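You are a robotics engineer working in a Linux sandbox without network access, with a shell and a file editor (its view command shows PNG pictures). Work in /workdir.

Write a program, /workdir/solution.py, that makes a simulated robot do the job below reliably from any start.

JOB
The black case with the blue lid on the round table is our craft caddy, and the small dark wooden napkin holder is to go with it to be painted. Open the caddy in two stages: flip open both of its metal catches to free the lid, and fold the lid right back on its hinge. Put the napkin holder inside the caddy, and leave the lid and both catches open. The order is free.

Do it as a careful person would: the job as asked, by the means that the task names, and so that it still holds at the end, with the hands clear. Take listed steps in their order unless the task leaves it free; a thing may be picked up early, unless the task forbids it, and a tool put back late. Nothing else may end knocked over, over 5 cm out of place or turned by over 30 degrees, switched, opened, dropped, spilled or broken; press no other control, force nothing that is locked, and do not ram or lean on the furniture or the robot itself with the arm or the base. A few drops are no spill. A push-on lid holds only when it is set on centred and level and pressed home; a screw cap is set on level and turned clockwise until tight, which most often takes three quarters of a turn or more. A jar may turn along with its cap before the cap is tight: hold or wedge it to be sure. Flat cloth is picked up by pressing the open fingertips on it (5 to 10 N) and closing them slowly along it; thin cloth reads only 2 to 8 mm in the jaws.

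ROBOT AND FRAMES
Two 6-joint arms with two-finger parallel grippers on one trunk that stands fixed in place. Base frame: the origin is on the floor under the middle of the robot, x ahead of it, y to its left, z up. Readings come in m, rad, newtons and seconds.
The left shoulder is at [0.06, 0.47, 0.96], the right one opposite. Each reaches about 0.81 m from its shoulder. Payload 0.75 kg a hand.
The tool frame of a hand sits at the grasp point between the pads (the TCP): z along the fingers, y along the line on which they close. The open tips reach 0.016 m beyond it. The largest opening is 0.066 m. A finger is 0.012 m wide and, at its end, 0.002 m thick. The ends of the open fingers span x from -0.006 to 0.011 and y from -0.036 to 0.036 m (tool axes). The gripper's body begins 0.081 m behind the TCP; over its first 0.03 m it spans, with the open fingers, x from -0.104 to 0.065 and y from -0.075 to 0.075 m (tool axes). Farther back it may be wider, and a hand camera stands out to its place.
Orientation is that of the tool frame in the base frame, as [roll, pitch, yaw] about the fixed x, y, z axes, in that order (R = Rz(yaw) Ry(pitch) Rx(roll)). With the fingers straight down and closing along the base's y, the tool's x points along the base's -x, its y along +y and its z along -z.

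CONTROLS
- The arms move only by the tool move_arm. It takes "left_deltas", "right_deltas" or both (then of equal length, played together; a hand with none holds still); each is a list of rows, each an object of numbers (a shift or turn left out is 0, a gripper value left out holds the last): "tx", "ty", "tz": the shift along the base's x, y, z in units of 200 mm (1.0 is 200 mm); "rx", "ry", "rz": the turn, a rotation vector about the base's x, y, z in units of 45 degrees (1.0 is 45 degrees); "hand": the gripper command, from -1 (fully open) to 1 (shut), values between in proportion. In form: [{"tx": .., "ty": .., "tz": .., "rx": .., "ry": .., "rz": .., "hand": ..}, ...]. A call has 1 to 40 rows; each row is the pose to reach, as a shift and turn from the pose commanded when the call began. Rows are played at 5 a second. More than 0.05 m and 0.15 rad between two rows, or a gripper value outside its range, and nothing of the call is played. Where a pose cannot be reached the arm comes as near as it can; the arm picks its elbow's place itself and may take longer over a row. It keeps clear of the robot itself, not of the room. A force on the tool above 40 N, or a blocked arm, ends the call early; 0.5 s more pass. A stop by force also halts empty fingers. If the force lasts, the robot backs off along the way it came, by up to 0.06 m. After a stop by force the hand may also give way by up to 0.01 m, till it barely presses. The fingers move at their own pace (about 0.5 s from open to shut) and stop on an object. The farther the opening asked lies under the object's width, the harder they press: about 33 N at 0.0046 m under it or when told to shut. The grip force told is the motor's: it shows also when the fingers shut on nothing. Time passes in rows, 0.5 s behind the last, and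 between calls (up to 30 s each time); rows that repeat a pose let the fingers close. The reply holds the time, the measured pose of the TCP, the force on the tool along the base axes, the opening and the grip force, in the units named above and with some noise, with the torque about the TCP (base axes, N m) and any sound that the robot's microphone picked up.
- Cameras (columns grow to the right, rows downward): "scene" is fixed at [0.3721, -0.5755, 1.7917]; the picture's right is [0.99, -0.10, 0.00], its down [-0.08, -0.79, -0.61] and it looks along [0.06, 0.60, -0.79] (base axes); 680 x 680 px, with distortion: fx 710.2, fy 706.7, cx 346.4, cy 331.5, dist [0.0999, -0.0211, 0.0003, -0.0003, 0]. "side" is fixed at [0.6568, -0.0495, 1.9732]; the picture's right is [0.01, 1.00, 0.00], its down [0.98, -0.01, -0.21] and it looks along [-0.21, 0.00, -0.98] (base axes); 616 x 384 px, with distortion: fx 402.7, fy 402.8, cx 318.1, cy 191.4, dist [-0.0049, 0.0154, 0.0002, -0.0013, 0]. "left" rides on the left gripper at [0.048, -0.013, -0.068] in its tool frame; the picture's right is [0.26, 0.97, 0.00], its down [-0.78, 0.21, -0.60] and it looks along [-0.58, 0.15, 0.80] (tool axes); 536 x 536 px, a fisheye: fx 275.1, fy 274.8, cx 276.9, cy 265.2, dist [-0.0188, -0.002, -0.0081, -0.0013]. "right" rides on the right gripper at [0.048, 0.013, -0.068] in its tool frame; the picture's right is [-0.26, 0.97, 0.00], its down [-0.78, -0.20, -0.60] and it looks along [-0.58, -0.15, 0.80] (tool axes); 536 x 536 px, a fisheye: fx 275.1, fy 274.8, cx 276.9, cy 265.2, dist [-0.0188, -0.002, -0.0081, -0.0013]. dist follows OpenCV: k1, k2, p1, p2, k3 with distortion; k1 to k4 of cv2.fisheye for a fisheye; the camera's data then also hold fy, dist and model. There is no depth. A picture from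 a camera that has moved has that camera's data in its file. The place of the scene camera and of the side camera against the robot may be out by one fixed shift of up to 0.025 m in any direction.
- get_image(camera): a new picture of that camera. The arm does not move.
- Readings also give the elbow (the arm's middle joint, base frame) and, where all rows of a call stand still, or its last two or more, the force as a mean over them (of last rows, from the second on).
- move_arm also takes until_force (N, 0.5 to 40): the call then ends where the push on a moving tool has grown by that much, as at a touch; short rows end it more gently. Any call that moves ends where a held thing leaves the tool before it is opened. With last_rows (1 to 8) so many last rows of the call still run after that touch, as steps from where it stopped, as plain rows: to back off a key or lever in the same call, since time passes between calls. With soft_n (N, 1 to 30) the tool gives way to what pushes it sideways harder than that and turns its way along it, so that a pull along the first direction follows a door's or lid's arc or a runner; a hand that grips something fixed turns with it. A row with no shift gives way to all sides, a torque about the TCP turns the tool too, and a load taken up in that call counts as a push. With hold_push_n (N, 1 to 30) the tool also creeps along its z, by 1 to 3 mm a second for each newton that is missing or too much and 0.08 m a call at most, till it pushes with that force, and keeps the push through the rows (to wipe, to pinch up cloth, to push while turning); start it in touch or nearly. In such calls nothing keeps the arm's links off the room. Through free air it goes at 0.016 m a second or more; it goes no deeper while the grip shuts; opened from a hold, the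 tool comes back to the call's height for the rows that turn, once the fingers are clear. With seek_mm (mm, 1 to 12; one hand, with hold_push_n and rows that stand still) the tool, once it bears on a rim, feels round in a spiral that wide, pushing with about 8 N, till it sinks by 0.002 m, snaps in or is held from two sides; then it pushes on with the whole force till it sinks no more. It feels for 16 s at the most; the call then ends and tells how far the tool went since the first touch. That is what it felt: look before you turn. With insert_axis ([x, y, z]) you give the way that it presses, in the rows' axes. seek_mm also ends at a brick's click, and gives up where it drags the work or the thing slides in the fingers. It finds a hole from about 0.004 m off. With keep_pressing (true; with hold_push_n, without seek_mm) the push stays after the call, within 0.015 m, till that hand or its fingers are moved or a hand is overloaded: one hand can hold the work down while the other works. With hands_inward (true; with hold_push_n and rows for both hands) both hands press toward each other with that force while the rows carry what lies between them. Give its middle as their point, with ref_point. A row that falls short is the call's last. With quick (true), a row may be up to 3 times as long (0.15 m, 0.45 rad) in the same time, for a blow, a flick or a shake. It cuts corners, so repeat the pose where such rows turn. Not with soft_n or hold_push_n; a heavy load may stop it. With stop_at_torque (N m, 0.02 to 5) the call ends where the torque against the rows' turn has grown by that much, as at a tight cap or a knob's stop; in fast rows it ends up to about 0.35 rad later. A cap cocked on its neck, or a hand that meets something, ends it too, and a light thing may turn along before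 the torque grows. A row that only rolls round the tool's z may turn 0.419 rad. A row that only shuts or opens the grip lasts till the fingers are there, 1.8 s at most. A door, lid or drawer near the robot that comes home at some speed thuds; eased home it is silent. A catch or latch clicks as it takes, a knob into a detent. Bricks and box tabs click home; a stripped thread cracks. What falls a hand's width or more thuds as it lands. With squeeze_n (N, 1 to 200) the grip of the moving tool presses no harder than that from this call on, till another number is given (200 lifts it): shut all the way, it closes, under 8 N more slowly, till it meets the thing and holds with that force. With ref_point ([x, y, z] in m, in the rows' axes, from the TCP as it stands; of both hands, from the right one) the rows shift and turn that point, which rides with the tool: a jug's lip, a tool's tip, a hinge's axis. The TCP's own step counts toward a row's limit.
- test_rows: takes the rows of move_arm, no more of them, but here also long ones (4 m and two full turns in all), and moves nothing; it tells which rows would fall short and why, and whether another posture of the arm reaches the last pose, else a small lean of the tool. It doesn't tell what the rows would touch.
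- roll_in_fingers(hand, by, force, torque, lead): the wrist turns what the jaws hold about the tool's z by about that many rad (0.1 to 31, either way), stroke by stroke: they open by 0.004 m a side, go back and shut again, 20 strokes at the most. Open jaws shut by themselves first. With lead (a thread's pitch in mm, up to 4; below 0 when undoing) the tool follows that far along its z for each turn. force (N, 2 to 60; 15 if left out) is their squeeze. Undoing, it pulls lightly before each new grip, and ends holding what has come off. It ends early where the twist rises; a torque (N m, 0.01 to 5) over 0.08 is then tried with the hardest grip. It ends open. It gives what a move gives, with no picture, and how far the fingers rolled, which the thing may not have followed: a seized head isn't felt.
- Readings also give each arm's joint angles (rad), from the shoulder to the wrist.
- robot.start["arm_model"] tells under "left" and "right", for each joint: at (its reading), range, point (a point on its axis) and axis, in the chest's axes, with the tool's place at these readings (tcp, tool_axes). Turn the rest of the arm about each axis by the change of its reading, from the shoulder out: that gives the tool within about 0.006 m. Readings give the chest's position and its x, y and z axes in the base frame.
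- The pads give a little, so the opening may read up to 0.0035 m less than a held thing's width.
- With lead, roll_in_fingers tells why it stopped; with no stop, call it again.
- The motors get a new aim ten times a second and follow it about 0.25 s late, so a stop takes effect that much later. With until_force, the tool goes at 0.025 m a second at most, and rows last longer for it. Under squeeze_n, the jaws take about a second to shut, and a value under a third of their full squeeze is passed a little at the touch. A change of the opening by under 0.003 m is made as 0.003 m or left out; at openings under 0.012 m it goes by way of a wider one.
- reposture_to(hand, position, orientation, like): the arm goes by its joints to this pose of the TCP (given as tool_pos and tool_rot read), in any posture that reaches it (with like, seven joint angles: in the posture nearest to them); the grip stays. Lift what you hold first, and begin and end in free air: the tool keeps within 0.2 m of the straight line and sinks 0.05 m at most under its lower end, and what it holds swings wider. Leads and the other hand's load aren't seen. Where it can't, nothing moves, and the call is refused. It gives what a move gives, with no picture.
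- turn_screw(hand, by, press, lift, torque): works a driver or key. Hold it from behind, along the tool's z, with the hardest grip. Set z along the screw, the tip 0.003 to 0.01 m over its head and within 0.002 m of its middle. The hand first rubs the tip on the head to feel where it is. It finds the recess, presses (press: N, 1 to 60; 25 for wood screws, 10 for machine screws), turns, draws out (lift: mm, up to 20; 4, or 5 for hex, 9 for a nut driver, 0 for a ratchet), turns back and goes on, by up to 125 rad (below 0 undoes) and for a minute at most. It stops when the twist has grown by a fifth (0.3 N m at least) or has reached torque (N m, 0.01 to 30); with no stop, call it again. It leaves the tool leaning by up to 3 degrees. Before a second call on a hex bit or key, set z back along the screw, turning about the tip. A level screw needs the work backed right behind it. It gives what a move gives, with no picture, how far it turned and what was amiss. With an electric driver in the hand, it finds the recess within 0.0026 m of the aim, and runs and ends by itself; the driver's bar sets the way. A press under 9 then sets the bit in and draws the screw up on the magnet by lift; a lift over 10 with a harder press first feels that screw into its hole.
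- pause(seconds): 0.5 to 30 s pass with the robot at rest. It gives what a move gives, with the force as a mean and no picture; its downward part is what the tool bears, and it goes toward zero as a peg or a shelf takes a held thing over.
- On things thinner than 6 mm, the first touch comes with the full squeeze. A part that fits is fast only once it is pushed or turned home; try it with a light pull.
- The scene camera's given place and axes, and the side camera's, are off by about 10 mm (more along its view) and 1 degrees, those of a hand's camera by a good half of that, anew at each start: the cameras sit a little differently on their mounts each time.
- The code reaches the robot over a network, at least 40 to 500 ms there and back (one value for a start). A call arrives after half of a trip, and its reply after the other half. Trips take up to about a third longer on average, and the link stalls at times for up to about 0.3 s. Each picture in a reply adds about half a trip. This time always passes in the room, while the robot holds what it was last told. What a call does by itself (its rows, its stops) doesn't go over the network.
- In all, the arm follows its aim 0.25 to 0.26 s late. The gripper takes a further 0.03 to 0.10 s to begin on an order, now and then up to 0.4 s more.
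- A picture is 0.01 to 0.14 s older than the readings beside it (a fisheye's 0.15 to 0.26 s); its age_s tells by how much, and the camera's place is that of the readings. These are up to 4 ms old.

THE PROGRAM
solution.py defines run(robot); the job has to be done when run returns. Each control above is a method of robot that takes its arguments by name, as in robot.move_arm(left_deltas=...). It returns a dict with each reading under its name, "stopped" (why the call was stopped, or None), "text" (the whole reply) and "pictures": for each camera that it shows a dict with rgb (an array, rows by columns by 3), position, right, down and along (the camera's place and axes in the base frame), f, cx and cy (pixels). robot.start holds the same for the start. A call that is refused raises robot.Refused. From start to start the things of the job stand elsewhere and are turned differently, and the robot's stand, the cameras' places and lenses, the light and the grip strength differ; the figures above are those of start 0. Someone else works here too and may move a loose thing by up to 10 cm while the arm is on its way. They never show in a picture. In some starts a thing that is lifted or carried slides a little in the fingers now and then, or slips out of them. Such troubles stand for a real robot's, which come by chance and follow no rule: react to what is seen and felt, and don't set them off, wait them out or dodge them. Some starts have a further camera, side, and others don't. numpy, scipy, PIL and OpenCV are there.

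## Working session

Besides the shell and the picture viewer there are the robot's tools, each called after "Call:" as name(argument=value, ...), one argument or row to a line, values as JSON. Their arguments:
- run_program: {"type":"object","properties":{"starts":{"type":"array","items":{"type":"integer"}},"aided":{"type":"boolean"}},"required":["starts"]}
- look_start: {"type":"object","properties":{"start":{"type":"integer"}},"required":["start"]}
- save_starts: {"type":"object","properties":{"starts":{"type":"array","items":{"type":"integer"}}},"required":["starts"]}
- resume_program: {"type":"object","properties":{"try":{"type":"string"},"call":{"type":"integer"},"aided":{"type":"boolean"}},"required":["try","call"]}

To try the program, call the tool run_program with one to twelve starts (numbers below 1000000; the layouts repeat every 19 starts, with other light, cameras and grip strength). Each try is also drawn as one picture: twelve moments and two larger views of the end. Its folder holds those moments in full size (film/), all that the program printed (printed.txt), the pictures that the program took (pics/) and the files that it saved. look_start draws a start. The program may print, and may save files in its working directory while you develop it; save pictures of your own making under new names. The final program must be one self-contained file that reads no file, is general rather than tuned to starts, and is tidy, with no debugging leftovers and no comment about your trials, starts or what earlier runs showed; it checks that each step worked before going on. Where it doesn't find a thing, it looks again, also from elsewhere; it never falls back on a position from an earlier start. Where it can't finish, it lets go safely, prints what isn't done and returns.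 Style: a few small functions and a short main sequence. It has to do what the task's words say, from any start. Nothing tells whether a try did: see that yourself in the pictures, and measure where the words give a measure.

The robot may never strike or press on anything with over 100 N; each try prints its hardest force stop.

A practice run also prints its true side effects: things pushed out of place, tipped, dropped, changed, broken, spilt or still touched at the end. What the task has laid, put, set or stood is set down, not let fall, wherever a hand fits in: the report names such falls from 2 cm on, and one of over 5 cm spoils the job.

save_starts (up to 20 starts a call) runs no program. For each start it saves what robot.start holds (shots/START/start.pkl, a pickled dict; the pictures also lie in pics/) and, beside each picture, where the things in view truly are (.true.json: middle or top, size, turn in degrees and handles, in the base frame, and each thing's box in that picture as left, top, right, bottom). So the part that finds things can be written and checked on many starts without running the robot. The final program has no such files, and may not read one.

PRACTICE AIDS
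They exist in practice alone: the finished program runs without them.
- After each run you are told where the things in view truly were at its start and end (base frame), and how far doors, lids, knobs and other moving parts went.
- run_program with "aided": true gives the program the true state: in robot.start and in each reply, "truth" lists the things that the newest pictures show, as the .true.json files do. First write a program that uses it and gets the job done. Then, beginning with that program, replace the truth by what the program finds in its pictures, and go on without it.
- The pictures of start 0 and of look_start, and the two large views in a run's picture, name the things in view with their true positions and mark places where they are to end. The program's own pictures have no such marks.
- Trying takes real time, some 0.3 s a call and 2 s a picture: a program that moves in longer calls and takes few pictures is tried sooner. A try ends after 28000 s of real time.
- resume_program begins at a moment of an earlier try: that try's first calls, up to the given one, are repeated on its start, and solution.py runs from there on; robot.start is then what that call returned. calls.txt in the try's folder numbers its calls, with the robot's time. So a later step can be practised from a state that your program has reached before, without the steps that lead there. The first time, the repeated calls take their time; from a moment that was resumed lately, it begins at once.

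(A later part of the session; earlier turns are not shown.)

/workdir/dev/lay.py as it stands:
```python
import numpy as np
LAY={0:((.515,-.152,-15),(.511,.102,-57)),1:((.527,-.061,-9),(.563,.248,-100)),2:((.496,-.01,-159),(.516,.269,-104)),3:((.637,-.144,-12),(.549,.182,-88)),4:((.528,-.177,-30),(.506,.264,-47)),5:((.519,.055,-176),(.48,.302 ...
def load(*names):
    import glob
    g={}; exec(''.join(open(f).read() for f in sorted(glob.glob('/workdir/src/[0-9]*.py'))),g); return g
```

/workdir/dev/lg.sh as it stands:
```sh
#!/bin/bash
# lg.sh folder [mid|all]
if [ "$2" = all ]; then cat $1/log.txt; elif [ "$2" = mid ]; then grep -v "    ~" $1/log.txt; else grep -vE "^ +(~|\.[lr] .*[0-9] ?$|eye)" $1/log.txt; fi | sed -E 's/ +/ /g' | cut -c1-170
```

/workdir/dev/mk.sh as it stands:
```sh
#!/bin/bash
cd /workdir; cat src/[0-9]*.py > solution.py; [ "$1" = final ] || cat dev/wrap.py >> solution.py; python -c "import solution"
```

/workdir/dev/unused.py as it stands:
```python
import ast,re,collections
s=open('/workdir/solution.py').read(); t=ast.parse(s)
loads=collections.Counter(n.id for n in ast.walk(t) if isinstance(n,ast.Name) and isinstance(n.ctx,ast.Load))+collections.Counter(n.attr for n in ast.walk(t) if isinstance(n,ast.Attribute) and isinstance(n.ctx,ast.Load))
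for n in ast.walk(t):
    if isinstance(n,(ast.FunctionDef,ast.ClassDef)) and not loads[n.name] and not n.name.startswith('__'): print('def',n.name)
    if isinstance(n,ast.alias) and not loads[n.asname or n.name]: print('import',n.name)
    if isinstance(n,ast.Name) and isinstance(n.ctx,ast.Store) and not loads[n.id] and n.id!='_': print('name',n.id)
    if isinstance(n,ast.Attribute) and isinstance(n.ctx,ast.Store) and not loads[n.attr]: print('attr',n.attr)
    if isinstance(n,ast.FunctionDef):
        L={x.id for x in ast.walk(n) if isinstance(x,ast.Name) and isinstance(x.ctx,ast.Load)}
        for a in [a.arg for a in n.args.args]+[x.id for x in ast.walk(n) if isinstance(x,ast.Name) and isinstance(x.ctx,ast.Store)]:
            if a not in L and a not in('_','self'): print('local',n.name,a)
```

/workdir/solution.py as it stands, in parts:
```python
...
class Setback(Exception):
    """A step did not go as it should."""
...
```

```bash
cd /workdir; dev/mk.sh final; for d in runs/073* runs/074*; do echo $d; dev/lg.sh $d | sed -E 's/TRUE [-0-9 ]+//' | grep -v "^ pick\|held\|fallen" | cut -c1-130| head -40; done
```

```text
runs/073_start584
 track m0.78 (0.477,0.101,9) away 16 too[0.482, 0.1, 0.891]10.0/0 nap[0.573, 0.325, 0.867]-168.0/0
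 holder m0.08 (0.591,0.237,15) z0.830 too[0.482, 0.1, 0.891]10.0/0 nap[0.573, 0.325, 0.867]-168.0/0
 holder m0.00 None too[0.482, 0.1, 0.891]10.0/0 nap[0.573, 0.325, 0.867]-168.0/0
 holder m0.91 (0.556,0.325,12) z0.832 too[0.482, 0.1, 0.891]10.0/0 nap[0.573, 0.325, 0.867]-168.0/0
== slide_caddy #110
 plan the caddy left cost 0.6 z [ 0.71 0. -0.71] d0.481
 register l #114 m0.70 new[11 -1 -8][ 0.6 -0.2 0. ] z[-0.4 0. 0.3 1.2 1.6 1.1]
 track m0.83 (0.502,0.106,11) away 24 too[0.507, 0.106, 0.891]12.0/0 nap[0.573, 0.325, 0.867]-168.0/0
== pick_holder #120
 nearby #124 m0.77 [ 7.2 -0.9 -8. ] [ 0.6 0.7 -0.4] too[0.507, 0.106, 0.891]12.0/0 nap[0.573, 0.325, 0.867]-168.0/0
 nearby #126 m0.81 [-0.4 -2.5 0.2] [ 0.1 0. -0.3] too[0.507, 0.106, 0.891]12.0/0 nap[0.573, 0.325, 0.867]-168.0/0
 lift 2.2 [-20. 60. 30.]
 plan the inside of the caddy left cost 2.4 z [ 0.54 0.01 -0.84] d0.554
== set_down #137 0.834 0.013
 pressed 5 above -2.9 tip[-75 -19 43] F[ 2 -3 10];
PRINT stowed True
 track m0.81 (0.502,0.106,11) away 24 too[0.507, 0.106, 0.891]12.0/0 nap[0.471, 0.055, 0.871]-168.0/0
PRINT back True
END too[0.507, 0.106, 0.891]12.0/0 nap[0.471, 0.055, 0.871]-168.0/0 cpu 29s
runs/074_start584
== slide_caddy #105
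 plan the caddy right cost 8.5 z [ 0.57 0. -0.82] d0.584
 register r #108 m0.60 new[-1 7 -4][-0.1 0.1 -0.4] z[ 1. -1. 1.3 -1.6 -1.3 2.1]
 track m0.81 (0.491,-0.000,11) away 88 too[0.497, -0.001, 0.891]12.0/0 nap[0.573, 0.325, 0.867]-168.0/0
PRINT slid True
== slide_caddy #118
 plan the caddy right cost 0.6 z [ 0.71 0. -0.71] d0.476
 register r #123 m0.76 new[-6 3 0][ 0. 0. -0.4] z[ 1. -0.9 1.2 -1.6 -1.2 2.1]
 track m0.87 (0.554,0.016,15) away 99 too[0.56, 0.016, 0.891]16.0/0 nap[0.573, 0.325, 0.867]-168.0/0
PRINT slid True
 track m0.87 (0.554,0.016,15) away 99 too[0.56, 0.016, 0.891]16.0/0 nap[0.573, 0.325, 0.867]-168.0/0
 holder m0.16 (0.517,0.533,121) z0.830 too[0.56, 0.016, 0.891]16.0/0 nap[0.573, 0.325, 0.867]-168.0/0
 holder m0.68 (0.570,0.322,13) z0.830 too[0.56, 0.016, 0.891]16.0/0 nap[0.573, 0.325, 0.867]-168.0/0
== pick_holder #132
 nearby #136 m0.86 [ 2. 8. -10.5] [ 0.2 0.3 -0.7] too[0.56, 0.016, 0.891]16.0/0 nap[0.573, 0.325, 0.867]-168.0/0
 nearby #138 m0.88 [ 5. -3. 10.6] [-0.1 -0.2 -0. ] too[0.56, 0.016, 0.891]16.0/0 nap[0.573, 0.325, 0.867]-168.0/0
 lift 0.1 [ 0. 0. 30.]
== hand_over #144
 nearby #149 m0.75 [-18.3 4.5 -9. ] [-1.2 -0.2 1. ] too[0.56, 0.016, 0.891]16.0/0 nap[0.354, -0.165, 1.023]120.0/2
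 plan the inside of the caddy right cost 2.2 z [ 0.68 0.18 -0.71] d0.583
== set_down #163 0.834 0.013
 pressed 5 above -1.5 tip[-19 16 40] F[3 4 9];
PRINT stowed True
 track m0.78 (0.554,0.016,15) away 99 too[0.56, 0.016, 0.891]16.0/0 nap[0.569, 0.011, 0.871]31.0/0
== slide_caddy #174
 plan the caddy right cost 5.6 z [ 0.26 0.93 -0.26] d0.579
 register r #177 m0.68 new[ 8 -8 -1][ 0.2 -0.6 -0.4] z[ 0.9 -0.9 1.1 -1.6 -1.3 2. ]
 track m0.82 (0.521,0.090,15) away 34 too[0.526, 0.09, 0.891]15.0/0 nap[0.535, 0.085, 0.871]30.0/0
PRINT back True
END too[0.526, 0.09, 0.891]15.0/0 nap[0.535, 0.085, 0.871]30.0/0 cpu 40s
```

```bash
cd /workdir/dev; timeout 560 ./py p8.py $(seq 0 18) | sort -k2 -n | cut -c1-175; cd ..; awk 'length>120' solution.py; python dev/unused.py
```

```text
 3.5   0 (0.52 -0.15 -15) 2.1r/0.6r 0.2r/0.2r away0 late4.0 early4.6 fing0.6r d0.533 pick13.8/0 back0.0
 1.8   1 (0.53 -0.06 -9) H1.0r75 1.8r/0.5r 0.2r/0.2r H0.8r58 away26 late2.8 earlyinf fing1.1r d0.549 pick6.6/0 back0.0
 3.4   2 (0.50 -0.01 -159) H0.7r50 3.4l/0.6l 1.9r/0.2l H0.7r27 away26 late2.4 earlyinf hand0.8r d0.533 pick6.2/0 back0.0
 2.4   3 (0.64 -0.14 -12) H1.5r150 1.2r/0.5r 0.2r/0.2r H1.0r126 away26 late3.9 earlyinf fing1.6r d0.559 pick9.6/0 back0.0
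 2.5   4 (0.53 -0.18 -30) 1.5r/0.4r 0.5r/0.2r away0 late3.3 earlyinf fing0.8r d0.517 pick9.9/0 back0.0
 2.0   5 (0.52 0.06 -176) H0.8l75 2.0l/0.6l 0.2l/0.2l H0.7l66 away26 late1.9 earlyinf fing1.1l d0.540 pick3.4/0 back0.0
 3.4   6 (0.65 -0.20 -41) E2.1r100 1.5r/0.4r 0.6r/0.2r H1.8r74 away26 late5.6 early6.2 fing2.2r d0.562 pick13.6/0 back0.0
 3.1   7 (0.62 -0.30 -170) H0.3r125 1.6r/1.6r 0.8r/0.2r H0.3r125 away0 late3.8 earlyinf hand0.7r d0.514 pick12.5/0 back0.0
 2.7   8 (0.64 -0.14 -115) H1.4r150 1.6r/0.6r 0.3r/0.2r H1.0r126 away26 late4.2 early5.6 fing1.6r d0.563 pick10.7/0 back0.0
 2.4   9 (0.51 -0.29 166) H0.2r100 1.0r/2.2r 0.2r/0.4r H0.1r100 away0 late2.5 earlyinf hand0.2r d0.513 pick9.4/0 back0.0
 3.2  10 (0.56 -0.06 2) H1.1r125 1.7r/0.6r 0.3r/0.2r H0.7r99 away26 late4.2 early5.0 fing1.0r d0.545 pick12.8/0 back0.0
 2.6  11 (0.52 -0.10 -136) H0.4r100 2.6r/1.0r 1.0r/0.2r H0.4r100 away0 late3.2 earlyinf hand0.7r d0.511 pick10.0/0 back0.0
 1.4  12 (0.50 -0.02 -101) 1.4l/0.3l 0.7r/0.3r away0 late2.4 earlyinf fing1.2r d0.555 pick4.9/0 back0.0
 2.6  13 (0.54 0.02 -56) H0.9l100 2.6r/0.2r 1.5l/0.5r H0.7l76 away26 late2.0 earlyinf fing1.8l d0.557 pick0.6/0 back0.0
 2.7  14 (0.49 0.09 7) E2.2r225 1.7r/0.6r 0.4r/0.2r E2.7r225 away0 late3.6 earlyinf hand1.0l d0.540 pick10.4/28 back0.0
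 5.4  15 (0.64 -0.23 -87) 2.9r/0.3r 5.4r/1.0r away0 late6.0 early6.8 fing2.8r d0.578 pick12.7/0 back0.0
 3.1  16 (0.49 -0.16 -178) H0.2r175 1.2r/1.6r 0.3r/0.3r H0.2r175 away0 late3.4 earlyinf hand0.3r d0.517 pick12.5/0 back0.0
 4.6  17 (0.59 0.02 -172) H3.6l150 2.1l/0.6l 0.2l/0.2l away150 late3.4 earlyinf fing3.2l d0.534 pick0.5/0 back4.6
 3.1  18 (0.61 -0.10 -138) H1.0r150 3.1r/1.5r 1.0r/0.2r away150 late3.4 earlyinf fing1.1r d0.545 pick8.9/0 back0.6
def run
```

```bash
cd /workdir; cp final_068.py solution.py; cd dev; timeout 300 ./py p8.py 17 18 | cut -c1-175; ./mk.sh final; cd ..; for r in 072_start587 072_start588; do dev/lg.sh runs/$r | awk '/== open_lid/{p=1} /== pick_holder/{p=0} p' | grep -v "^ pick\|register" | sed -E 's/TRUE.*//' ; done
```

```text
 4.6  17 (0.59 0.02 -172) H3.6l150 2.1l/0.6l 0.2l/0.2l away150 late3.4 earlyinf fing3.2l d0.534 pick0.5/0 back4.6
 3.1  18 (0.61 -0.10 -138) H1.0r150 3.1r/1.5r 1.0r/0.2r away150 late3.4 earlyinf fing1.1r d0.545 pick8.9/0 back0.6
== open_lid #73
 track m0.79 (0.449,0.052,-171) away 142 
 holder m0.58 (0.486,0.245,-1) z0.830 
 plan the lid right cost 3.2 z [-0.64 -0.16 -0.75] d0.563
== swing_by_handle #79
 pressed 4 above 3.9 tip[ 29 -3 187] F[-13 -20 -2];
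 lid 105.0 
 track m0.50 (0.449,0.052,-171) away 142 
 track m0.53 (0.449,0.052,-171) away 142 
 holder m0.55 (0.486,0.246,-1) z0.830 
 holder m0.63 (0.487,0.243,176) z0.830 
== open_lid #72
 track m0.89 (0.453,-0.171,-139) away 173 
 holder m0.88 (0.475,0.303,103) z0.830 
== slide_caddy #74
 plan the caddy right cost 0.6 z [-0.64 -0. -0.77] d0.531
 pressed 4 above -2.0 tip[ 20 0 181] F[ 3 3 11];
 track m0.90 (0.588,-0.109,-151) away 25 
 plan the lid right cost 3.0 z [-0.53 0. -0.85] d0.569
== swing_by_handle #96
 pressed 4 above 3.6 tip[ 30 0 186] F[-18 -12 -6];
 lid 105.0 
 track m0.87 (0.587,-0.109,-151) away 26 
 track m0.87 (0.587,-0.109,-151) away 26 
 holder m0.88 (0.475,0.303,103) z0.830 
```

```bash
cd /workdir; dev/mk.sh final; cp solution.py final_075.py; cp -r src src_075; grep -c "DEV WRAPPER" solution.py
```

```text
0
```

Call:
run_program(
  starts=[592,593,594,595,596,597,598,599,600,601,602,603],
)

```text
start 592: the program ran to its end; ended at 333 s after 137 calls; force stops 0; side effects: none; picture: runs/075_start592/film.png
truly, at the start (base frame, m): left catch of the tool box middle [0.504, -0.229, 0.987], turned to -0.0 degrees (shut 0.0, open 95.0); right catch of the tool box middle [0.723, -0.277, 0.987], turned to -0.0 degrees (shut 0.0, open 95.0); tool box lid middle [0.637, -0.145, 0.997], turned to -0.0 degrees (shut 0.0, open 105.0); napkin holder middle [0.549, 0.182, 0.867], turned -88.0 degrees; tool box middle [0.637, -0.144, 0.891], turned -12.0 degrees
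truly, at the end (base frame, m): left catch of the tool box middle [0.472, -0.295, 0.93], turned to 95.0 degrees (shut 0.0, open 95.0); right catch of the tool box middle [0.691, -0.342, 0.93], turned to 95.0 degrees (shut 0.0, open 95.0); tool box lid middle [0.652, 0.013, 1.047], turned to 105.0 degrees (shut 0.0, open 105.0); napkin holder middle [0.617, -0.156, 0.871], turned -177.0 degrees; tool box middle [0.616, -0.157, 0.891], turned -12.0 degrees
truly, parts that move: left catch of the tool box turns from 0 (shut) to 95 (open) degrees: -0 at the start, -0 to 95 on the way, 95 at the end; right catch of the tool box turns from 0 (shut) to 95 (open) degrees: -0 at the start, -0 to 95 on the way, 95 at the end; tool box lid turns from 0 (shut) to 105 (open) degrees: -0 at the start, -0 to 105 on the way, 105 at the end

start 593: the program ran to its end; ended at 252 s after 115 calls; force stops 0; side effects: none; picture: runs/075_start593/film.png
truly, at the start (base frame, m): left catch of the tool box middle [0.375, -0.217, 0.987], turned to -0.0 degrees (shut 0.0, open 95.0); right catch of the tool box middle [0.568, -0.33, 0.987], turned to -0.0 degrees (shut 0.0, open 95.0); tool box lid middle [0.527, -0.178, 0.997], turned to -0.0 degrees (shut 0.0, open 105.0); napkin holder middle [0.506, 0.264, 0.867], turned -47.0 degrees; tool box middle [0.528, -0.177, 0.891], turned -30.0 degrees; blue reel of thread middle [0.457, -0.4, 0.85], turned 90.0 degrees
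truly, at the end (base frame, m): left catch of the tool box middle [0.356, -0.254, 0.93], turned to 95.0 degrees (shut 0.0, open 95.0); right catch of the tool box middle [0.548, -0.369, 0.93], turned to 95.0 degrees (shut 0.0, open 95.0); tool box lid middle [0.627, -0.021, 1.047], turned to 105.0 degrees (shut 0.0, open 105.0); napkin holder middle [0.615, -0.192, 0.871], turned 149.0 degrees; tool box middle [0.537, -0.171, 0.891], turned -31.0 degrees
truly, parts that move: left catch of the tool box turns from 0 (shut) to 95 (open) degrees: -0 at the start, -0 to 95 on the way, 95 at the end; right catch of the tool box turns from 0 (shut) to 95 (open) degrees: -0 at the start, -0 to 95 on the way, 95 at the end; tool box lid turns from 0 (shut) to 105 (open) degrees: -0 at the start, -0 to 105 on the way, 105 at the end

start 594: the program ran to its end; ended at 410 s after 149 calls; force stops 0; side effects: none; picture: runs/075_start594/film.png
truly, at the start (base frame, m): left catch of the tool box middle [0.622, 0.175, 0.987], turned to -0.0 degrees (shut 0.0, open 95.0); right catch of the tool box middle [0.399, 0.158, 0.987], turned to -0.0 degrees (shut 0.0, open 95.0); tool box lid middle [0.519, 0.056, 0.997], turned to -0.0 degrees (shut 0.0, open 105.0); napkin holder middle [0.48, 0.302, 0.867], turned 37.0 degrees; tool box middle [0.519, 0.055, 0.891], turned -176.0 degrees; blue reel of thread middle [0.464, -0.4, 0.85], turned 90.0 degrees
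truly, at the end (base frame, m): left catch of the tool box middle [0.621, 0.201, 0.93], turned to 95.0 degrees (shut 0.0, open 95.0); right catch of the tool box middle [0.398, 0.213, 0.93], turned to 95.0 degrees (shut 0.0, open 95.0); tool box lid middle [0.491, -0.132, 1.047], turned to 105.0 degrees (shut 0.0, open 105.0); napkin holder middle [0.449, 0.024, 0.871], turned -3.0 degrees; tool box middle [0.501, 0.043, 0.891], turned 177.0 degrees
truly, parts that move: left catch of the tool box turns from 0 (shut) to 95 (open) degrees: -0 at the start, -0 to 95 on the way, 95 at the end; right catch of the tool box turns from 0 (shut) to 95 (open) degrees: -0 at the start, -0 to 95 on the way, 95 at the end; tool box lid turns from 0 (shut) to 105 (open) degrees: -0 at the start, -0 to 105 on the way, 105 at the end
Setback: the napkin holder slipped out of the fingers.

start 595: the program ran to its end; ended at 355 s after 150 calls; force stops 0; side effects: none; picture: runs/075_start595/film.png
truly, at the start (base frame, m): left catch of the tool box middle [0.491, -0.206, 0.987], turned to -0.0 degrees (shut 0.0, open 95.0); right catch of the tool box middle [0.66, -0.353, 0.987], turned to -0.0 degrees (shut 0.0, open 95.0); tool box lid middle [0.648, -0.196, 0.997], turned to -0.0 degrees (shut 0.0, open 105.0); napkin holder middle [0.544, 0.286, 0.867], turned 60.0 degrees; tool box middle [0.649, -0.195, 0.891], turned -41.0 degrees; blue reel of thread middle [0.55, -0.484, 0.85], turned 90.0 degrees
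truly, at the end (base frame, m): left catch of the tool box middle [0.44, -0.264, 0.93], turned to 95.0 degrees (shut 0.0, open 95.0); right catch of the tool box middle [0.61, -0.409, 0.93], turned to 95.0 degrees (shut 0.0, open 95.0); tool box lid middle [0.746, -0.079, 1.047], turned to 105.0 degrees (shut 0.0, open 105.0); napkin holder middle [0.65, -0.199, 0.871], turned 169.0 degrees; tool box middle [0.632, -0.212, 0.891], turned -41.0 degrees
truly, parts that move: left catch of the tool box turns from 0 (shut) to 95 (open) degrees: -0 at the start, -0 to 95 on the way, 95 at the end; right catch of the tool box turns from 0 (shut) to 95 (open) degrees: -0 at the start, -0 to 95 on the way, 95 at the end; tool box lid turns from 0 (shut) to 105 (open) degrees: -0 at the start, -0 to 105 on the way, 105 at the end
Setback: the napkin holder has slid in the fingers.

start 596: the program ran to its end; ended at 393 s after 165 calls; force stops 4, the hardest at 48 N; side effects: none; picture: runs/075_start596/film.png
truly, at the start (base frame, m): left catch of the tool box middle [0.711, -0.17, 0.987], turned to -0.0 degrees (shut 0.0, open 95.0); right catch of the tool box middle [0.49, -0.208, 0.987], turned to -0.0 degrees (shut 0.0, open 95.0); tool box lid middle [0.619, -0.298, 0.997], turned to -0.0 degrees (shut 0.0, open 105.0); napkin holder middle [0.569, 0.132, 0.867], turned -155.0 degrees; tool box middle [0.619, -0.299, 0.891], turned -170.0 degrees; table window left curtain middle [0.603, 0.616, 1.288], slid to 0.0 (shut 0.0, open 0.2)
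truly, at the end (base frame, m): left catch of the tool box middle [0.721, -0.132, 0.93], turned to 95.0 degrees (shut 0.0, open 95.0); right catch of the tool box middle [0.497, -0.147, 0.93], turned to 95.0 degrees (shut 0.0, open 95.0); tool box lid middle [0.632, -0.478, 1.047], turned to 105.0 degrees (shut 0.0, open 105.0); napkin holder middle [0.673, -0.326, 0.871], turned 4.0 degrees; tool box middle [0.62, -0.304, 0.891], turned -176.0 degrees
truly, parts that move: left catch of the tool box turns from 0 (shut) to 95 (open) degrees: -0 at the start, -0 to 95 on the way, 95 at the end; right catch of the tool box turns from 0 (shut) to 95 (open) degrees: -0 at the start, -0 to 95 on the way, 95 at the end; tool box lid turns from 0 (shut) to 105 (open) degrees: -0 at the start, -0 to 105 on the way, 105 at the end; table window left curtain slides from 0 (shut) to 200 (open) mm: 0 at the start, 0 to 0 on the way, 0 at the end
Setback: the right arm is blocked.
Setback: the right arm is blocked.

start 597: the program ran to its end; ended at 336 s after 148 calls; force stops 0; side effects: none; picture: runs/075_start597/film.png
truly, at the start (base frame, m): left catch of the tool box middle [0.588, 0.008, 0.987], turned to -0.0 degrees (shut 0.0, open 95.0); right catch of the tool box middle [0.492, -0.195, 0.987], turned to -0.0 degrees (shut 0.0, open 95.0); tool box lid middle [0.64, -0.141, 0.997], turned to -0.0 degrees (shut 0.0, open 105.0); napkin holder middle [0.617, 0.196, 0.867], turned -10.0 degrees; tool box middle [0.641, -0.141, 0.891], turned -115.0 degrees; blue reel of thread middle [0.55, -0.471, 0.85], turned 90.0 degrees
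truly, at the end (base frame, m): left catch of the tool box middle [0.515, 0.022, 0.93], turned to 95.0 degrees (shut 0.0, open 95.0); right catch of the tool box middle [0.419, -0.181, 0.93], turned to 95.0 degrees (shut 0.0, open 95.0); tool box lid middle [0.774, -0.224, 1.047], turned to 105.0 degrees (shut 0.0, open 105.0); napkin holder middle [0.647, -0.082, 0.871], turned -130.0 degrees; tool box middle [0.616, -0.15, 0.891], turned -115.0 degrees
truly, parts that move: left catch of the tool box turns from 0 (shut) to 95 (open) degrees: -0 at the start, -0 to 95 on the way, 95 at the end; right catch of the tool box turns from 0 (shut) to 95 (open) degrees: -0 at the start, -0 to 95 on the way, 95 at the end; tool box lid turns from 0 (shut) to 105 (open) degrees: -0 at the start, -0 to 105 on the way, 105 at the end

start 598: the program ran to its end; ended at 385 s after 149 calls; force stops 1, the hardest at 40 N; side effects: none; picture: runs/075_start598/film.png
truly, at the start (base frame, m): left catch of the tool box middle [0.641, -0.207, 0.987], turned to 0.0 degrees (shut 0.0, open 95.0); right catch of the tool box middle [0.424, -0.151, 0.987], turned to 0.0 degrees (shut 0.0, open 95.0); tool box lid middle [0.505, -0.286, 0.997], turned to -0.0 degrees (shut 0.0, open 105.0); napkin holder middle [0.528, 0.26, 0.867], turned -69.0 degrees; tool box middle [0.505, -0.287, 0.891], turned 166.0 degrees; blue reel of thread middle [0.546, -0.5, 0.85], turned 90.0 degrees; table window left curtain middle [0.603, 0.716, 1.288], slid to 0.0 (shut 0.0, open 0.2)
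truly, at the end (base frame, m): left catch of the tool box middle [0.634, -0.132, 0.93], turned to 95.0 degrees (shut 0.0, open 95.0); right catch of the tool box middle [0.416, -0.08, 0.93], turned to 95.0 degrees (shut 0.0, open 95.0); tool box lid middle [0.447, -0.436, 1.047], turned to 105.0 degrees (shut 0.0, open 105.0); napkin holder middle [0.489, -0.287, 0.871], turned 167.0 degrees; tool box middle [0.487, -0.266, 0.891], turned 167.0 degrees
truly, parts that move: left catch of the tool box turns from 0 (shut) to 95 (open) degrees: 0 at the start, 0 to 95 on the way, 95 at the end; right catch of the tool box turns from 0 (shut) to 95 (open) degrees: 0 at the start, 0 to 95 on the way, 95 at the end; tool box lid turns from 0 (shut) to 105 (open) degrees: -0 at the start, -0 to 105 on the way, 105 at the end; table window left curtain slides from 0 (shut) to 200 (open) mm: 0 at the start, 0 to 0 on the way, 0 at the end

start 599: the program ran to its end; ended at 360 s after 145 calls; force stops 0; side effects: none; picture: runs/075_start599/film.png
truly, at the start (base frame, m): left catch of the tool box middle [0.45, -0.17, 0.987], turned to -0.0 degrees (shut 0.0, open 95.0); right catch of the tool box middle [0.674, -0.163, 0.987], turned to -0.0 degrees (shut 0.0, open 95.0); tool box lid middle [0.558, -0.056, 0.997], turned to -0.0 degrees (shut 0.0, open 105.0); napkin holder middle [0.529, 0.391, 0.867], turned -44.0 degrees; tool box middle [0.558, -0.055, 0.891], turned 2.0 degrees; blue reel of thread middle [0.468, -0.3, 0.85], turned 90.0 degrees
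truly, at the end (base frame, m): left catch of the tool box middle [0.432, -0.242, 0.93], turned to 95.0 degrees (shut 0.0, open 95.0); right catch of the tool box middle [0.656, -0.231, 0.93], turned to 95.0 degrees (shut 0.0, open 95.0); tool box lid middle [0.528, 0.102, 1.047], turned to 105.0 degrees (shut 0.0, open 105.0); napkin holder middle [0.61, -0.046, 0.871], turned -176.0 degrees; tool box middle [0.536, -0.072, 0.891], turned 3.0 degrees
truly, parts that move: left catch of the tool box turns from 0 (shut) to 95 (open) degrees: -0 at the start, -0 to 95 on the way, 95 at the end; right catch of the tool box turns from 0 (shut) to 95 (open) degrees: -0 at the start, -0 to 95 on the way, 95 at the end; tool box lid turns from 0 (shut) to 105 (open) degrees: -0 at the start, -0 to 105 on the way, 105 at the end

start 600: the program ran to its end; ended at 326 s after 153 calls; force stops 0; side effects: none; picture: runs/075_start600/film.png
truly, at the start (base frame, m): left catch of the tool box middle [0.526, 0.053, 0.987], turned to -0.0 degrees (shut 0.0, open 95.0); right catch of the tool box middle [0.364, -0.102, 0.987], turned to -0.0 degrees (shut 0.0, open 95.0); tool box lid middle [0.521, -0.104, 0.997], turned to -0.0 degrees (shut 0.0, open 105.0); napkin holder middle [0.541, 0.234, 0.867], turned -49.0 degrees; tool box middle [0.522, -0.105, 0.891], turned -136.0 degrees; blue reel of thread middle [0.5, -0.469, 0.85], turned 90.0 degrees
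truly, at the end (base frame, m): left catch of the tool box middle [0.532, 0.09, 0.93], turned to 95.0 degrees (shut 0.0, open 95.0); right catch of the tool box middle [0.341, -0.028, 0.93], turned to 95.0 degrees (shut 0.0, open 95.0); tool box lid middle [0.614, -0.258, 1.047], turned to 105.0 degrees (shut 0.0, open 105.0); napkin holder middle [0.599, -0.086, 0.871], turned -150.0 degrees; tool box middle [0.522, -0.109, 0.891], turned -148.0 degrees
truly, parts that move: left catch of the tool box turns from 0 (shut) to 95 (open) degrees: -0 at the start, -0 to 95 on the way, 95 at the end; right catch of the tool box turns from 0 (shut) to 95 (open) degrees: -0 at the start, -0 to 95 on the way, 95 at the end; tool box lid turns from 0 (shut) to 105 (open) degrees: -0 at the start, -0 to 105 on the way, 105 at the end

start 601: the program ran to its end; ended at 233 s after 102 calls; force stops 0; side effects: none; picture: runs/075_start601/film.png
truly, at the start (base frame, m): left catch of the tool box middle [0.412, 0.116, 0.987], turned to -0.0 degrees (shut 0.0, open 95.0); right catch of the tool box middle [0.369, -0.104, 0.987], turned to -0.0 degrees (shut 0.0, open 95.0); tool box lid middle [0.499, -0.016, 0.997], turned to -0.0 degrees (shut 0.0, open 105.0); napkin holder middle [0.484, 0.289, 0.867], turned 15.0 degrees; tool box middle [0.5, -0.016, 0.891], turned -101.0 degrees; blue reel of thread middle [0.461, -0.4, 0.85], turned 90.0 degrees
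truly, at the end (base frame, m): left catch of the tool box middle [0.374, 0.128, 0.93], turned to 95.0 degrees (shut 0.0, open 95.0); right catch of the tool box middle [0.329, -0.092, 0.93], turned to 95.0 degrees (shut 0.0, open 95.0); tool box lid middle [0.684, -0.05, 1.047], turned to 105.0 degrees (shut 0.0, open 105.0); napkin holder middle [0.536, -0.02, 0.871], turned -72.0 degrees; tool box middle [0.512, -0.015, 0.891], turned -102.0 degrees
truly, parts that move: left catch of the tool box turns from 0 (shut) to 95 (open) degrees: -0 at the start, -0 to 95 on the way, 95 at the end; right catch of the tool box turns from 0 (shut) to 95 (open) degrees: -0 at the start, -0 to 95 on the way, 95 at the end; tool box lid turns from 0 (shut) to 105 (open) degrees: -0 at the start, -0 to 105 on the way, 105 at the end

start 602: the program ran to its end; ended at 321 s after 136 calls; force stops 0; side effects: none; picture: runs/075_start602/film.png
truly, at the start (base frame, m): left catch of the tool box middle [0.384, 0.051, 0.987], turned to -0.0 degrees (shut 0.0, open 95.0); right catch of the tool box middle [0.508, -0.136, 0.987], turned to -0.0 degrees (shut 0.0, open 95.0); tool box lid middle [0.538, 0.018, 0.997], turned to -0.0 degrees (shut 0.0, open 105.0); napkin holder middle [0.569, 0.329, 0.867], turned 118.0 degrees; tool box middle [0.539, 0.019, 0.891], turned -56.0 degrees; blue reel of thread middle [0.5, -0.325, 0.85], turned 90.0 degrees
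truly, at the end (base frame, m): left catch of the tool box middle [0.32, 0.061, 0.93], turned to 95.0 degrees (shut 0.0, open 95.0); right catch of the tool box middle [0.407, -0.146, 0.93], turned to 95.0 degrees (shut 0.0, open 95.0); tool box lid middle [0.676, 0.089, 1.047], turned to 105.0 degrees (shut 0.0, open 105.0); napkin holder middle [0.516, 0.07, 0.871], turned 112.0 degrees; tool box middle [0.515, 0.021, 0.891], turned -67.0 degrees
truly, parts that move: left catch of the tool box turns from 0 (shut) to 95 (open) degrees: -0 at the start, -0 to 95 on the way, 95 at the end; right catch of the tool box turns from 0 (shut) to 95 (open) degrees: -0 at the start, -0 to 95 on the way, 95 at the end; tool box lid turns from 0 (shut) to 105 (open) degrees: -0 at the start, -0 to 105 on the way, 105 at the end

start 603: the program ran to its end; ended at 338 s after 141 calls; force stops 0; side effects: none; picture: runs/075_start603/film.png
truly, at the start (base frame, m): left catch of the tool box middle [0.395, -0.038, 0.987], turned to -0.0 degrees (shut 0.0, open 95.0); right catch of the tool box middle [0.617, -0.01, 0.987], turned to -0.0 degrees (shut 0.0, open 95.0); tool box lid middle [0.492, 0.086, 0.997], turned to -0.0 degrees (shut 0.0, open 105.0); napkin holder middle [0.573, 0.325, 0.867], turned -168.0 degrees; tool box middle [0.492, 0.087, 0.891], turned 7.0 degrees; blue reel of thread middle [0.5, -0.369, 0.85], turned 90.0 degrees
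truly, at the end (base frame, m): left catch of the tool box middle [0.403, -0.089, 0.93], turned to 95.0 degrees (shut 0.0, open 95.0); right catch of the tool box middle [0.625, -0.057, 0.93], turned to 95.0 degrees (shut 0.0, open 95.0); tool box lid middle [0.465, 0.262, 1.047], turned to 105.0 degrees (shut 0.0, open 105.0); napkin holder middle [0.45, 0.042, 0.871], turned -171.0 degrees; tool box middle [0.491, 0.09, 0.891], turned 8.0 degrees
truly, parts that move: left catch of the tool box turns from 0 (shut) to 95 (open) degrees: -0 at the start, -0 to 95 on the way, 95 at the end; right catch of the tool box turns from 0 (shut) to 95 (open) degrees: -0 at the start, -0 to 95 on the way, 95 at the end; tool box lid turns from 0 (shut) to 105 (open) degrees: -0 at the start, -0 to 105 on the way, 105 at the end
```

View /workdir/runs/075_start596/film.png

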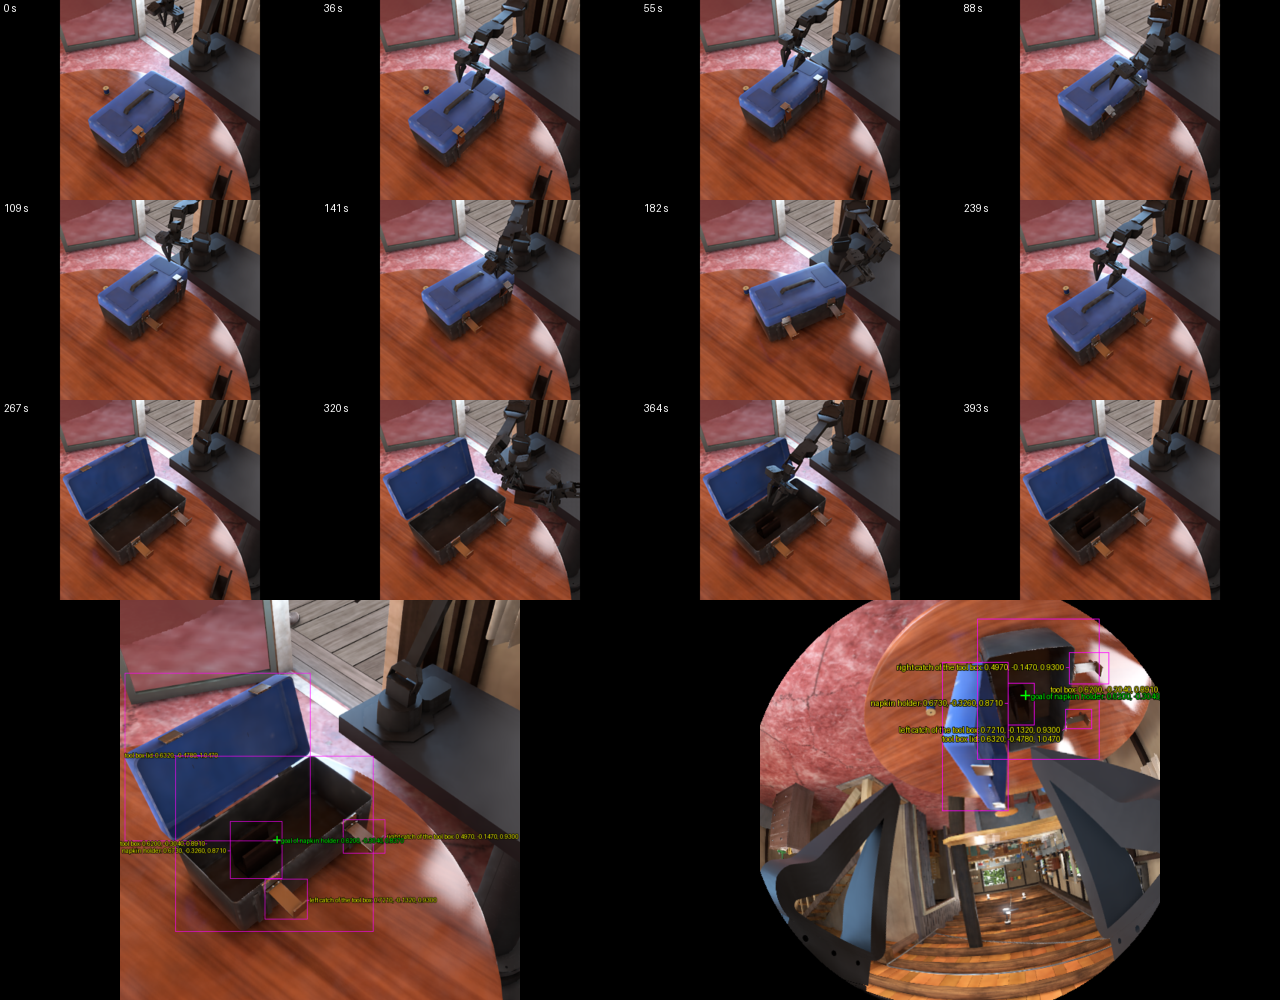

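```bash
cd /workdir/runs/075_start596; sed -n 1,125p calls.txt | sed 's/ s move_arm/m/; s/ s get_image/i/; s/ s reposture_to/R/' | tr '\n' ';'; echo; ls pics | grep png | sed 's/.png//' | tr '\n' ' '
```

```text
1 0.9i;2 1.3i;3 3.7m;4 4.6R;5 7.2m;6 9.9m;7 10.8R;8 15.0m;9 15.2i;10 16.1i;11 16.7i;12 35.6m;13 35.9i;14 36.6i;15 38.4m;16 39.6m;17 40.7m;18 42.7m;19 44.2m;20 48.4m;21 48.6i;22 50.7m;23 53.0m;24 54.4m;25 54.6i;26 57.9m;27 66.7m;28 66.9i;29 67.6i;30 69.7m;31 71.3m;32 75.3m;33 77.3m;34 79.7m;35 80.0i;36 80.7i;37 81.4i;38 87.7m;39 87.9i;40 88.6i;41 89.0i;42 90.8m;43 97.2m;44 99.8m;45 102.4m;46 102.6i;47 103.2i;48 103.7i;49 104.1i;50 108.3m;51 108.5i;52 109.2i;53 111.0m;54 112.1m;55 113.5m;56 122.0m;57 123.8m;58 126.1m;59 126.4i;60 127.2i;61 127.9i;62 131.8m;63 132.1i;64 132.7i;65 134.5m;66 139.0m;67 140.9m;68 141.2i;69 144.0m;70 145.1R;71 147.6m;72 147.9i;73 148.6i;74 150.3m;75 155.0m;76 157.6m;77 157.9i;78 160.7m;79 161.7R;80 166.7m;81 167.0i;82 167.7i;83 168.2i;84 169.9m;85 176.3m;86 178.8m;87 181.0m;88 181.3i;89 182.0i;90 182.5i;91 183.1i;92 216.6m;93 216.9i;94 217.5i;95 219.1m;96 221.1m;97 222.7m;98 226.6m;99 226.8i;100 228.8m;101 230.3m;102 231.9m;103 232.2i;104 236.5m;105 239.1m;106 239.3i;107 240.0i;108 241.6m;109 243.6m;110 245.2m;111 246.7m;112 250.9m;113 252.5m;114 255.1m;115 257.1m;116 264.7m;117 264.9i;118 265.3i;119 265.7i;120 266.4i;121 267.1i;122 275.8m;123 276.1i;124 280.5m;125 281.7m;
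000_left 000_right 000_scene 000_side 001_scene 002_side 011_right 012_scene 013_scene 016_scene 017_right 026_scene 031_scene 035_scene 036_right 043_scene 044_scene 045_right 048_scene 049_right 050_right 057_scene 058_right 059_right 060_scene 062_scene 063_right 071_scene 072_scene 073_right 075_scene 076_right 081_scene 085_scene 086_right 091_scene 096_scene 097_right 098_right 104_scene 105_right 106_scene 107_scene 110_scene 111_right 116_scene 120_scene 123_scene 124_right 135_scene 136_side 137_scene 138_scene 139_scene 141_left 145_left 152_left 155_left 157_right 165_right 171_scene 172_right 173_right 178_right 185_right 186_scene 187_scene 
```

```bash
cd /workdir; dev/mk.sh; cat >> solution.py <<'EOF'
def open_lid(table):
    raise Setback("diagnostic run ends here")
EOF
```

```text
(no output)
```

Call:
run_program(
  starts=[596],
  aided=true,
)

```text
start 596: the program ran to its end; ended at 385 s after 235 calls; force stops 4, the hardest at 46 N; side effects: none; picture: runs/076_start596/film.png
truly, at the start (base frame, m): left catch of the tool box middle [0.711, -0.17, 0.987], turned to -0.0 degrees (shut 0.0, open 95.0); right catch of the tool box middle [0.49, -0.208, 0.987], turned to -0.0 degrees (shut 0.0, open 95.0); tool box lid middle [0.619, -0.298, 0.997], turned to -0.0 degrees (shut 0.0, open 105.0); napkin holder middle [0.569, 0.132, 0.867], turned -155.0 degrees; tool box middle [0.619, -0.299, 0.891], turned -170.0 degrees; table window left curtain middle [0.603, 0.616, 1.288], slid to 0.0 (shut 0.0, open 0.2)
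truly, at the end (base frame, m): left catch of the tool box middle [0.776, -0.172, 0.93], turned to 95.0 degrees (shut 0.0, open 95.0); right catch of the tool box middle [0.558, -0.121, 0.93], turned to 95.0 degrees (shut 0.0, open 95.0); tool box lid middle [0.629, -0.305, 0.997], turned to -0.0 degrees (shut 0.0, open 105.0); napkin holder middle [0.569, 0.132, 0.867], turned -155.0 degrees; tool box middle [0.629, -0.306, 0.891], turned 167.0 degrees; table window left curtain middle [0.603, 0.616, 1.288], slid to 0.0 (shut 0.0, open 0.2)
truly, parts that move: left catch of the tool box turns from 0 (shut) to 95 (open) degrees: -0 at the start, -0 to 95 on the way, 95 at the end; right catch of the tool box turns from 0 (shut) to 95 (open) degrees: -0 at the start, -0 to 95 on the way, 95 at the end; tool box lid turns from 0 (shut) to 105 (open) degrees: -0 at the start, -0 to -0 on the way, -0 at the end; table window left curtain slides from 0 (shut) to 200 (open) mm: 0 at the start, 0 to 0 on the way, 0 at the end
Setback: the right arm is blocked.
Setback: the right arm is blocked.
Setback: diagnostic run ends here.
Setback: diagnostic run ends here.
Setback: diagnostic run ends here.
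Setback: diagnostic run ends here.
Setback: diagnostic run ends here.
Setback: diagnostic run ends here.
Not done: the lid and the napkin holder.
Setback: the caddy isn't back in its place.
Setback: the caddy isn't back in its place.
Setback: the caddy isn't back in its place.
Setback: the caddy isn't back in its place.
Setback: the caddy isn't back in its place.
Not done: the caddy is not back in its place.
```

```bash
cd /workdir; dev/mk.sh final; dev/lg.sh runs/076_start596 mid | sed -E 's/ nap.*//' | awk '/== fold_catch/{n++} /== slide/&&n{exit} n>=1' | grep -v eye | head -60; grep -n -A22 "^def fold_path" src/3_planning.py | head -24; grep -n -A12 "^def strain" src/3_planning.py
```

```text
== fold_catch #36 -0.112
 plan a catch right cost 1.8 z [-0.59 0.22 -0.78] d0.566
 .r #37 n25 tip[ -76 -139 254] F[-19 -14 -10] w66.0 d0.564 
 register r #40 m0.57 new[ 0 3 -6][ 0.1 -1.4 0.6] z[ 0.2 -0.7 0.2 -0.3 -2.4 2.4]
 .r #41 n4 tip[-112 -91 200] F[1 2 7] w0.0 d0.552 
 .r #42 n28 tip[-114 -164 103] F[-5 -5 10] w0.0 d0.540 
 .r #43 n9 tip[ -76 -139 260] F[-1 -1 -8] w0.0 d0.567 
 .r #44 n3 tip[ -76 -139 261] F[8 6 6] w66.0 d0.567 
 track m0.57 (0.530,-0.387,-172) away 132 TRUE 95 -0 -0 too[0.523, -0.389, 0.891]-172.0/0
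 register r #47 m0.67 new[-3 8 4][-0.2 -0.2 0.3] z[ 0.2 -0.7 0.2 -0.3 -2.4 2.5]
 catches [22.0, 0.0]
 track m0.60 (0.530,-0.387,-172) away 132 TRUE 95 -0 -0 too[0.523, -0.389, 0.891]-172.0/0
== release_catch #48 0.112
 plan a catch right cost 1.0 z [-0.28 -0.18 -0.94] d0.457
 .r #49 n13 tip[122 -96 262] F[14 6 5] w66.0 d0.462 
 register r #51 m0.91 new[ 3 -3 4][ 0.2 -0.4 -0. ] z[ 0.3 -0.7 0.2 -0.3 -2.5 2.5]
 .r #52 n4 tip[107 -77 192] F[0 0 7] w0.0 d0.418 
 .r #53 n3 tip[104 -78 187] F[ 1 0 25] w0.0 d0.411 
 pressed 16 above 5.9 tip[104 -78 187] F[ 1 0 25];
 .r #54 n9 tip[102 -89 192] F[ 3 10 36] w52.4 d0.410 
 .r #55 n5 tip[121 -97 264] F[ 2 -1 -7] w55.4 d0.458 
 .r #56 n3 tip[121 -97 264] F[2 1 2] w66.0 d0.458 
 track m0.70 (0.536,-0.397,-170) away 134 TRUE 95 24 -0 too[0.529, -0.398, 0.891]-170.0/0
 register r #59 m0.87 new[ 0 -1 0][ 0.1 -0.2 0.1] z[ 0.3 -0.7 0.2 -0.3 -2.5 2.5]
 catches [95.0, 12.0]
== fold_catch #59 0.112
 plan a catch right cost 0.2 z [ 0. 0.14 -0.99] d0.534
 .r #60 n13 tip[ 112 -135 267] F[-14 -10 -11] w66.0 d0.533 
 register r #62 m0.67 new[ 1 3 -1][-0.1 -0. 0.1] z[ 0.4 -0.7 0.1 -0.4 -2.5 2.6]
 .r #63 n4 tip[112 -91 196] F[16 10 5] w0.0 d0.479 
 .r #64 n28 tip[ 113 -122 186] F[-11 -7 -6] w0.0 d0.473 stopped in row 19 (right hand): F at 45 N (the rea
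 .r #65 n14 tip[ 109 -126 185] F[-2 -1 0] w0.0 d0.474 stopped in row 6 (right hand): F at 46 N (the read
PRINT Setback: the right arm is blocked.
 track m0.64 (0.519,-0.364,-180) away 126 TRUE 95 24 -0 too[0.512, -0.366, 0.891]-180.0/0
== fold_catch #66 0.112
 plan a catch right cost 2.3 z [-0.21 0.14 -0.97] d0.528
 .r #67 n5 tip[111 -94 219] F[-12 -9 -8] w0.0 d0.496 
 .r #69 n9 tip[ 125 -134 267] F[-11 -11 -11] w65.8 d0.526 
 register r #71 m0.69 new[0 2 1][-0. -0.1 0.1] z[ 0.5 -0.6 0.1 -0.4 -2.5 2.7]
 .r #72 n4 tip[112 -90 199] F[13 10 5] w0.0 d0.468 
 .r #73 n28 tip[ 110 -126 187] F[1 1 0] w0.0 d0.471 stopped in row 20 (right hand): F at 40 N (the rea
 .r #74 n14 tip[ 105 -144 187] F[1 3 3] w0.1 d0.473 stopped in row 10 (right hand): F at 40 N (the rea
PRINT Setback: the right arm is blocked.
 track m0.68 (0.513,-0.311,166) away 115 TRUE 95 24 -0 too[0.506, -0.313, 0.891]166.0/0
== fold_catch #75 0.112
 plan a catch right cost 7.3 z [-0.59 0.22 -0.78] d0.559
 .r #76 n5 tip[118 -65 211] F[-7 -7 -7] w0.0 d0.488 
 .r #78 n21 tip[ 148 -140 257] F[-10 -19 -9] w65.5 d0.553 
 register r #81 m0.65 new[-2 3 -6][-1. -0.2 0.4] z[ 0.5 -0.6 0.1 -0.4 -2.5 2.7]
 .r #82 n4 tip[112 -91 199] F[11 17 3] w0.0 d0.498 
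 .r #83 n28 tip[ 111 -165 106] F[ 0 7 22] w0.0 d0.520 
 .r #84 n9 tip[ 149 -139 257] F[ 2 0 -7] w0.0 d0.556 
 .r #85 n3 tip[ 149 -139 257] F[ 6 10 6] w65.5 d0.556 
 track m0.71 (0.513,-0.310,165) away 114 TRUE 95 95 -0 too[0.506, -0.311, 0.891]165.0/0
 register r #87 m0.75 new[ 1 -1 1][-0.8 -0.2 0.2] z[ 0.6 -0.5 0.1 -0.5 -2.6 2.8]
 catches [95.0, 22.0]
PRINT Setback: diagnostic run ends here.
PRINT Setback: diagnostic run ends here.
PRINT Setback: diagnostic run ends here.
PRINT Setback: diagnostic run ends here.
251:def fold_path(u, lean, outward, roll):
252-    """Two strokes: against the hook to open it half way, then down the inside of its plate."""
253-    R = spin(U, outward) @ spin(V, lean) @ DOWN @ spin(UP, roll)
254-    corners = apply(R, CLOSED_TIP[:4])
255-    tip = corners.mean(0) * [1, 1, 0] + corners.min(0) * UP
256-    way = [(-0.091, 0.197), (-0.091, 0.183), (-0.112, 0.175), (-0.135, 0.172), (-0.155, 0.162), (-0.15, 0.195),
257-           (-0.122, 0.195), (-0.124, 0.175), (-0.126, 0.16), (-0.145, 0.143), (-0.16, 0.122), (-0.164, 0.088),
258-           (-0.155, 0.17)]
259-    way = np.array([(u, v, z) for v, z in way]) - tip
260-    above = way[0] + (0, -0.035, 0.01) - 0.06 * R[:3, 2]
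261-    return shift([above, *way, above]) @ R
262-
263-
264-LIP_ANGLES = np.array([0, 0, 0, 0, 8, 18, 30, 42, 54, 66, 78, 86.0])
265-
266-
267-def lip_path(u, yaw, swing, pitch, roll):
268-    """Shut fingertips under the lid's lip, pressed lightly into its corner while the lid swings up."""
269-    t = np.minimum(LIP_ANGLES / 70, 1)
270-    R = spin(UP, yaw + t * swing) @ spin(U, 90 - pitch - 8 * t) @ DOWN @ spin(UP, roll + 90)
271-    lid = lid_turn(LIP_ANGLES)
272-    points = apply(inv(lid) @ R, CLOSED_TIP) - inv(lid)[:, None, :3, 3]
273-    front = points[..., 1].max(1)
78:def strain(side, paths):
79-    """How near each path (..., poses, 4, 4) comes to the limits of the arm."""
80-    q, stretch = joints(side, paths)
81-    jump = np.abs(np.diff(q, axis=-2, prepend=q[..., :1, :])).max(-1)
82-    terms = [3 * excess(stretch, 0.53, 0.593), excess(stretch, 0.26, 0.19), excess(q[..., 1], 68, 79),
83-             excess(q[..., 4], 35, 14), excess(q[..., 4], 105, 120), excess(jump, 50, 100),
84-             excess(np.abs(q[..., 3]), 120, 165), excess(np.abs(q[..., 5]), 120, 165)]
85-    return sum(t.max(-1) for t in terms)
86-
87-
88-def arm_gap(side, paths, blocks):
89-    """Clearance of forearm and wrist at each pose."""
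90-    elbow, _ = links(side, joints(side, paths)[0])
```

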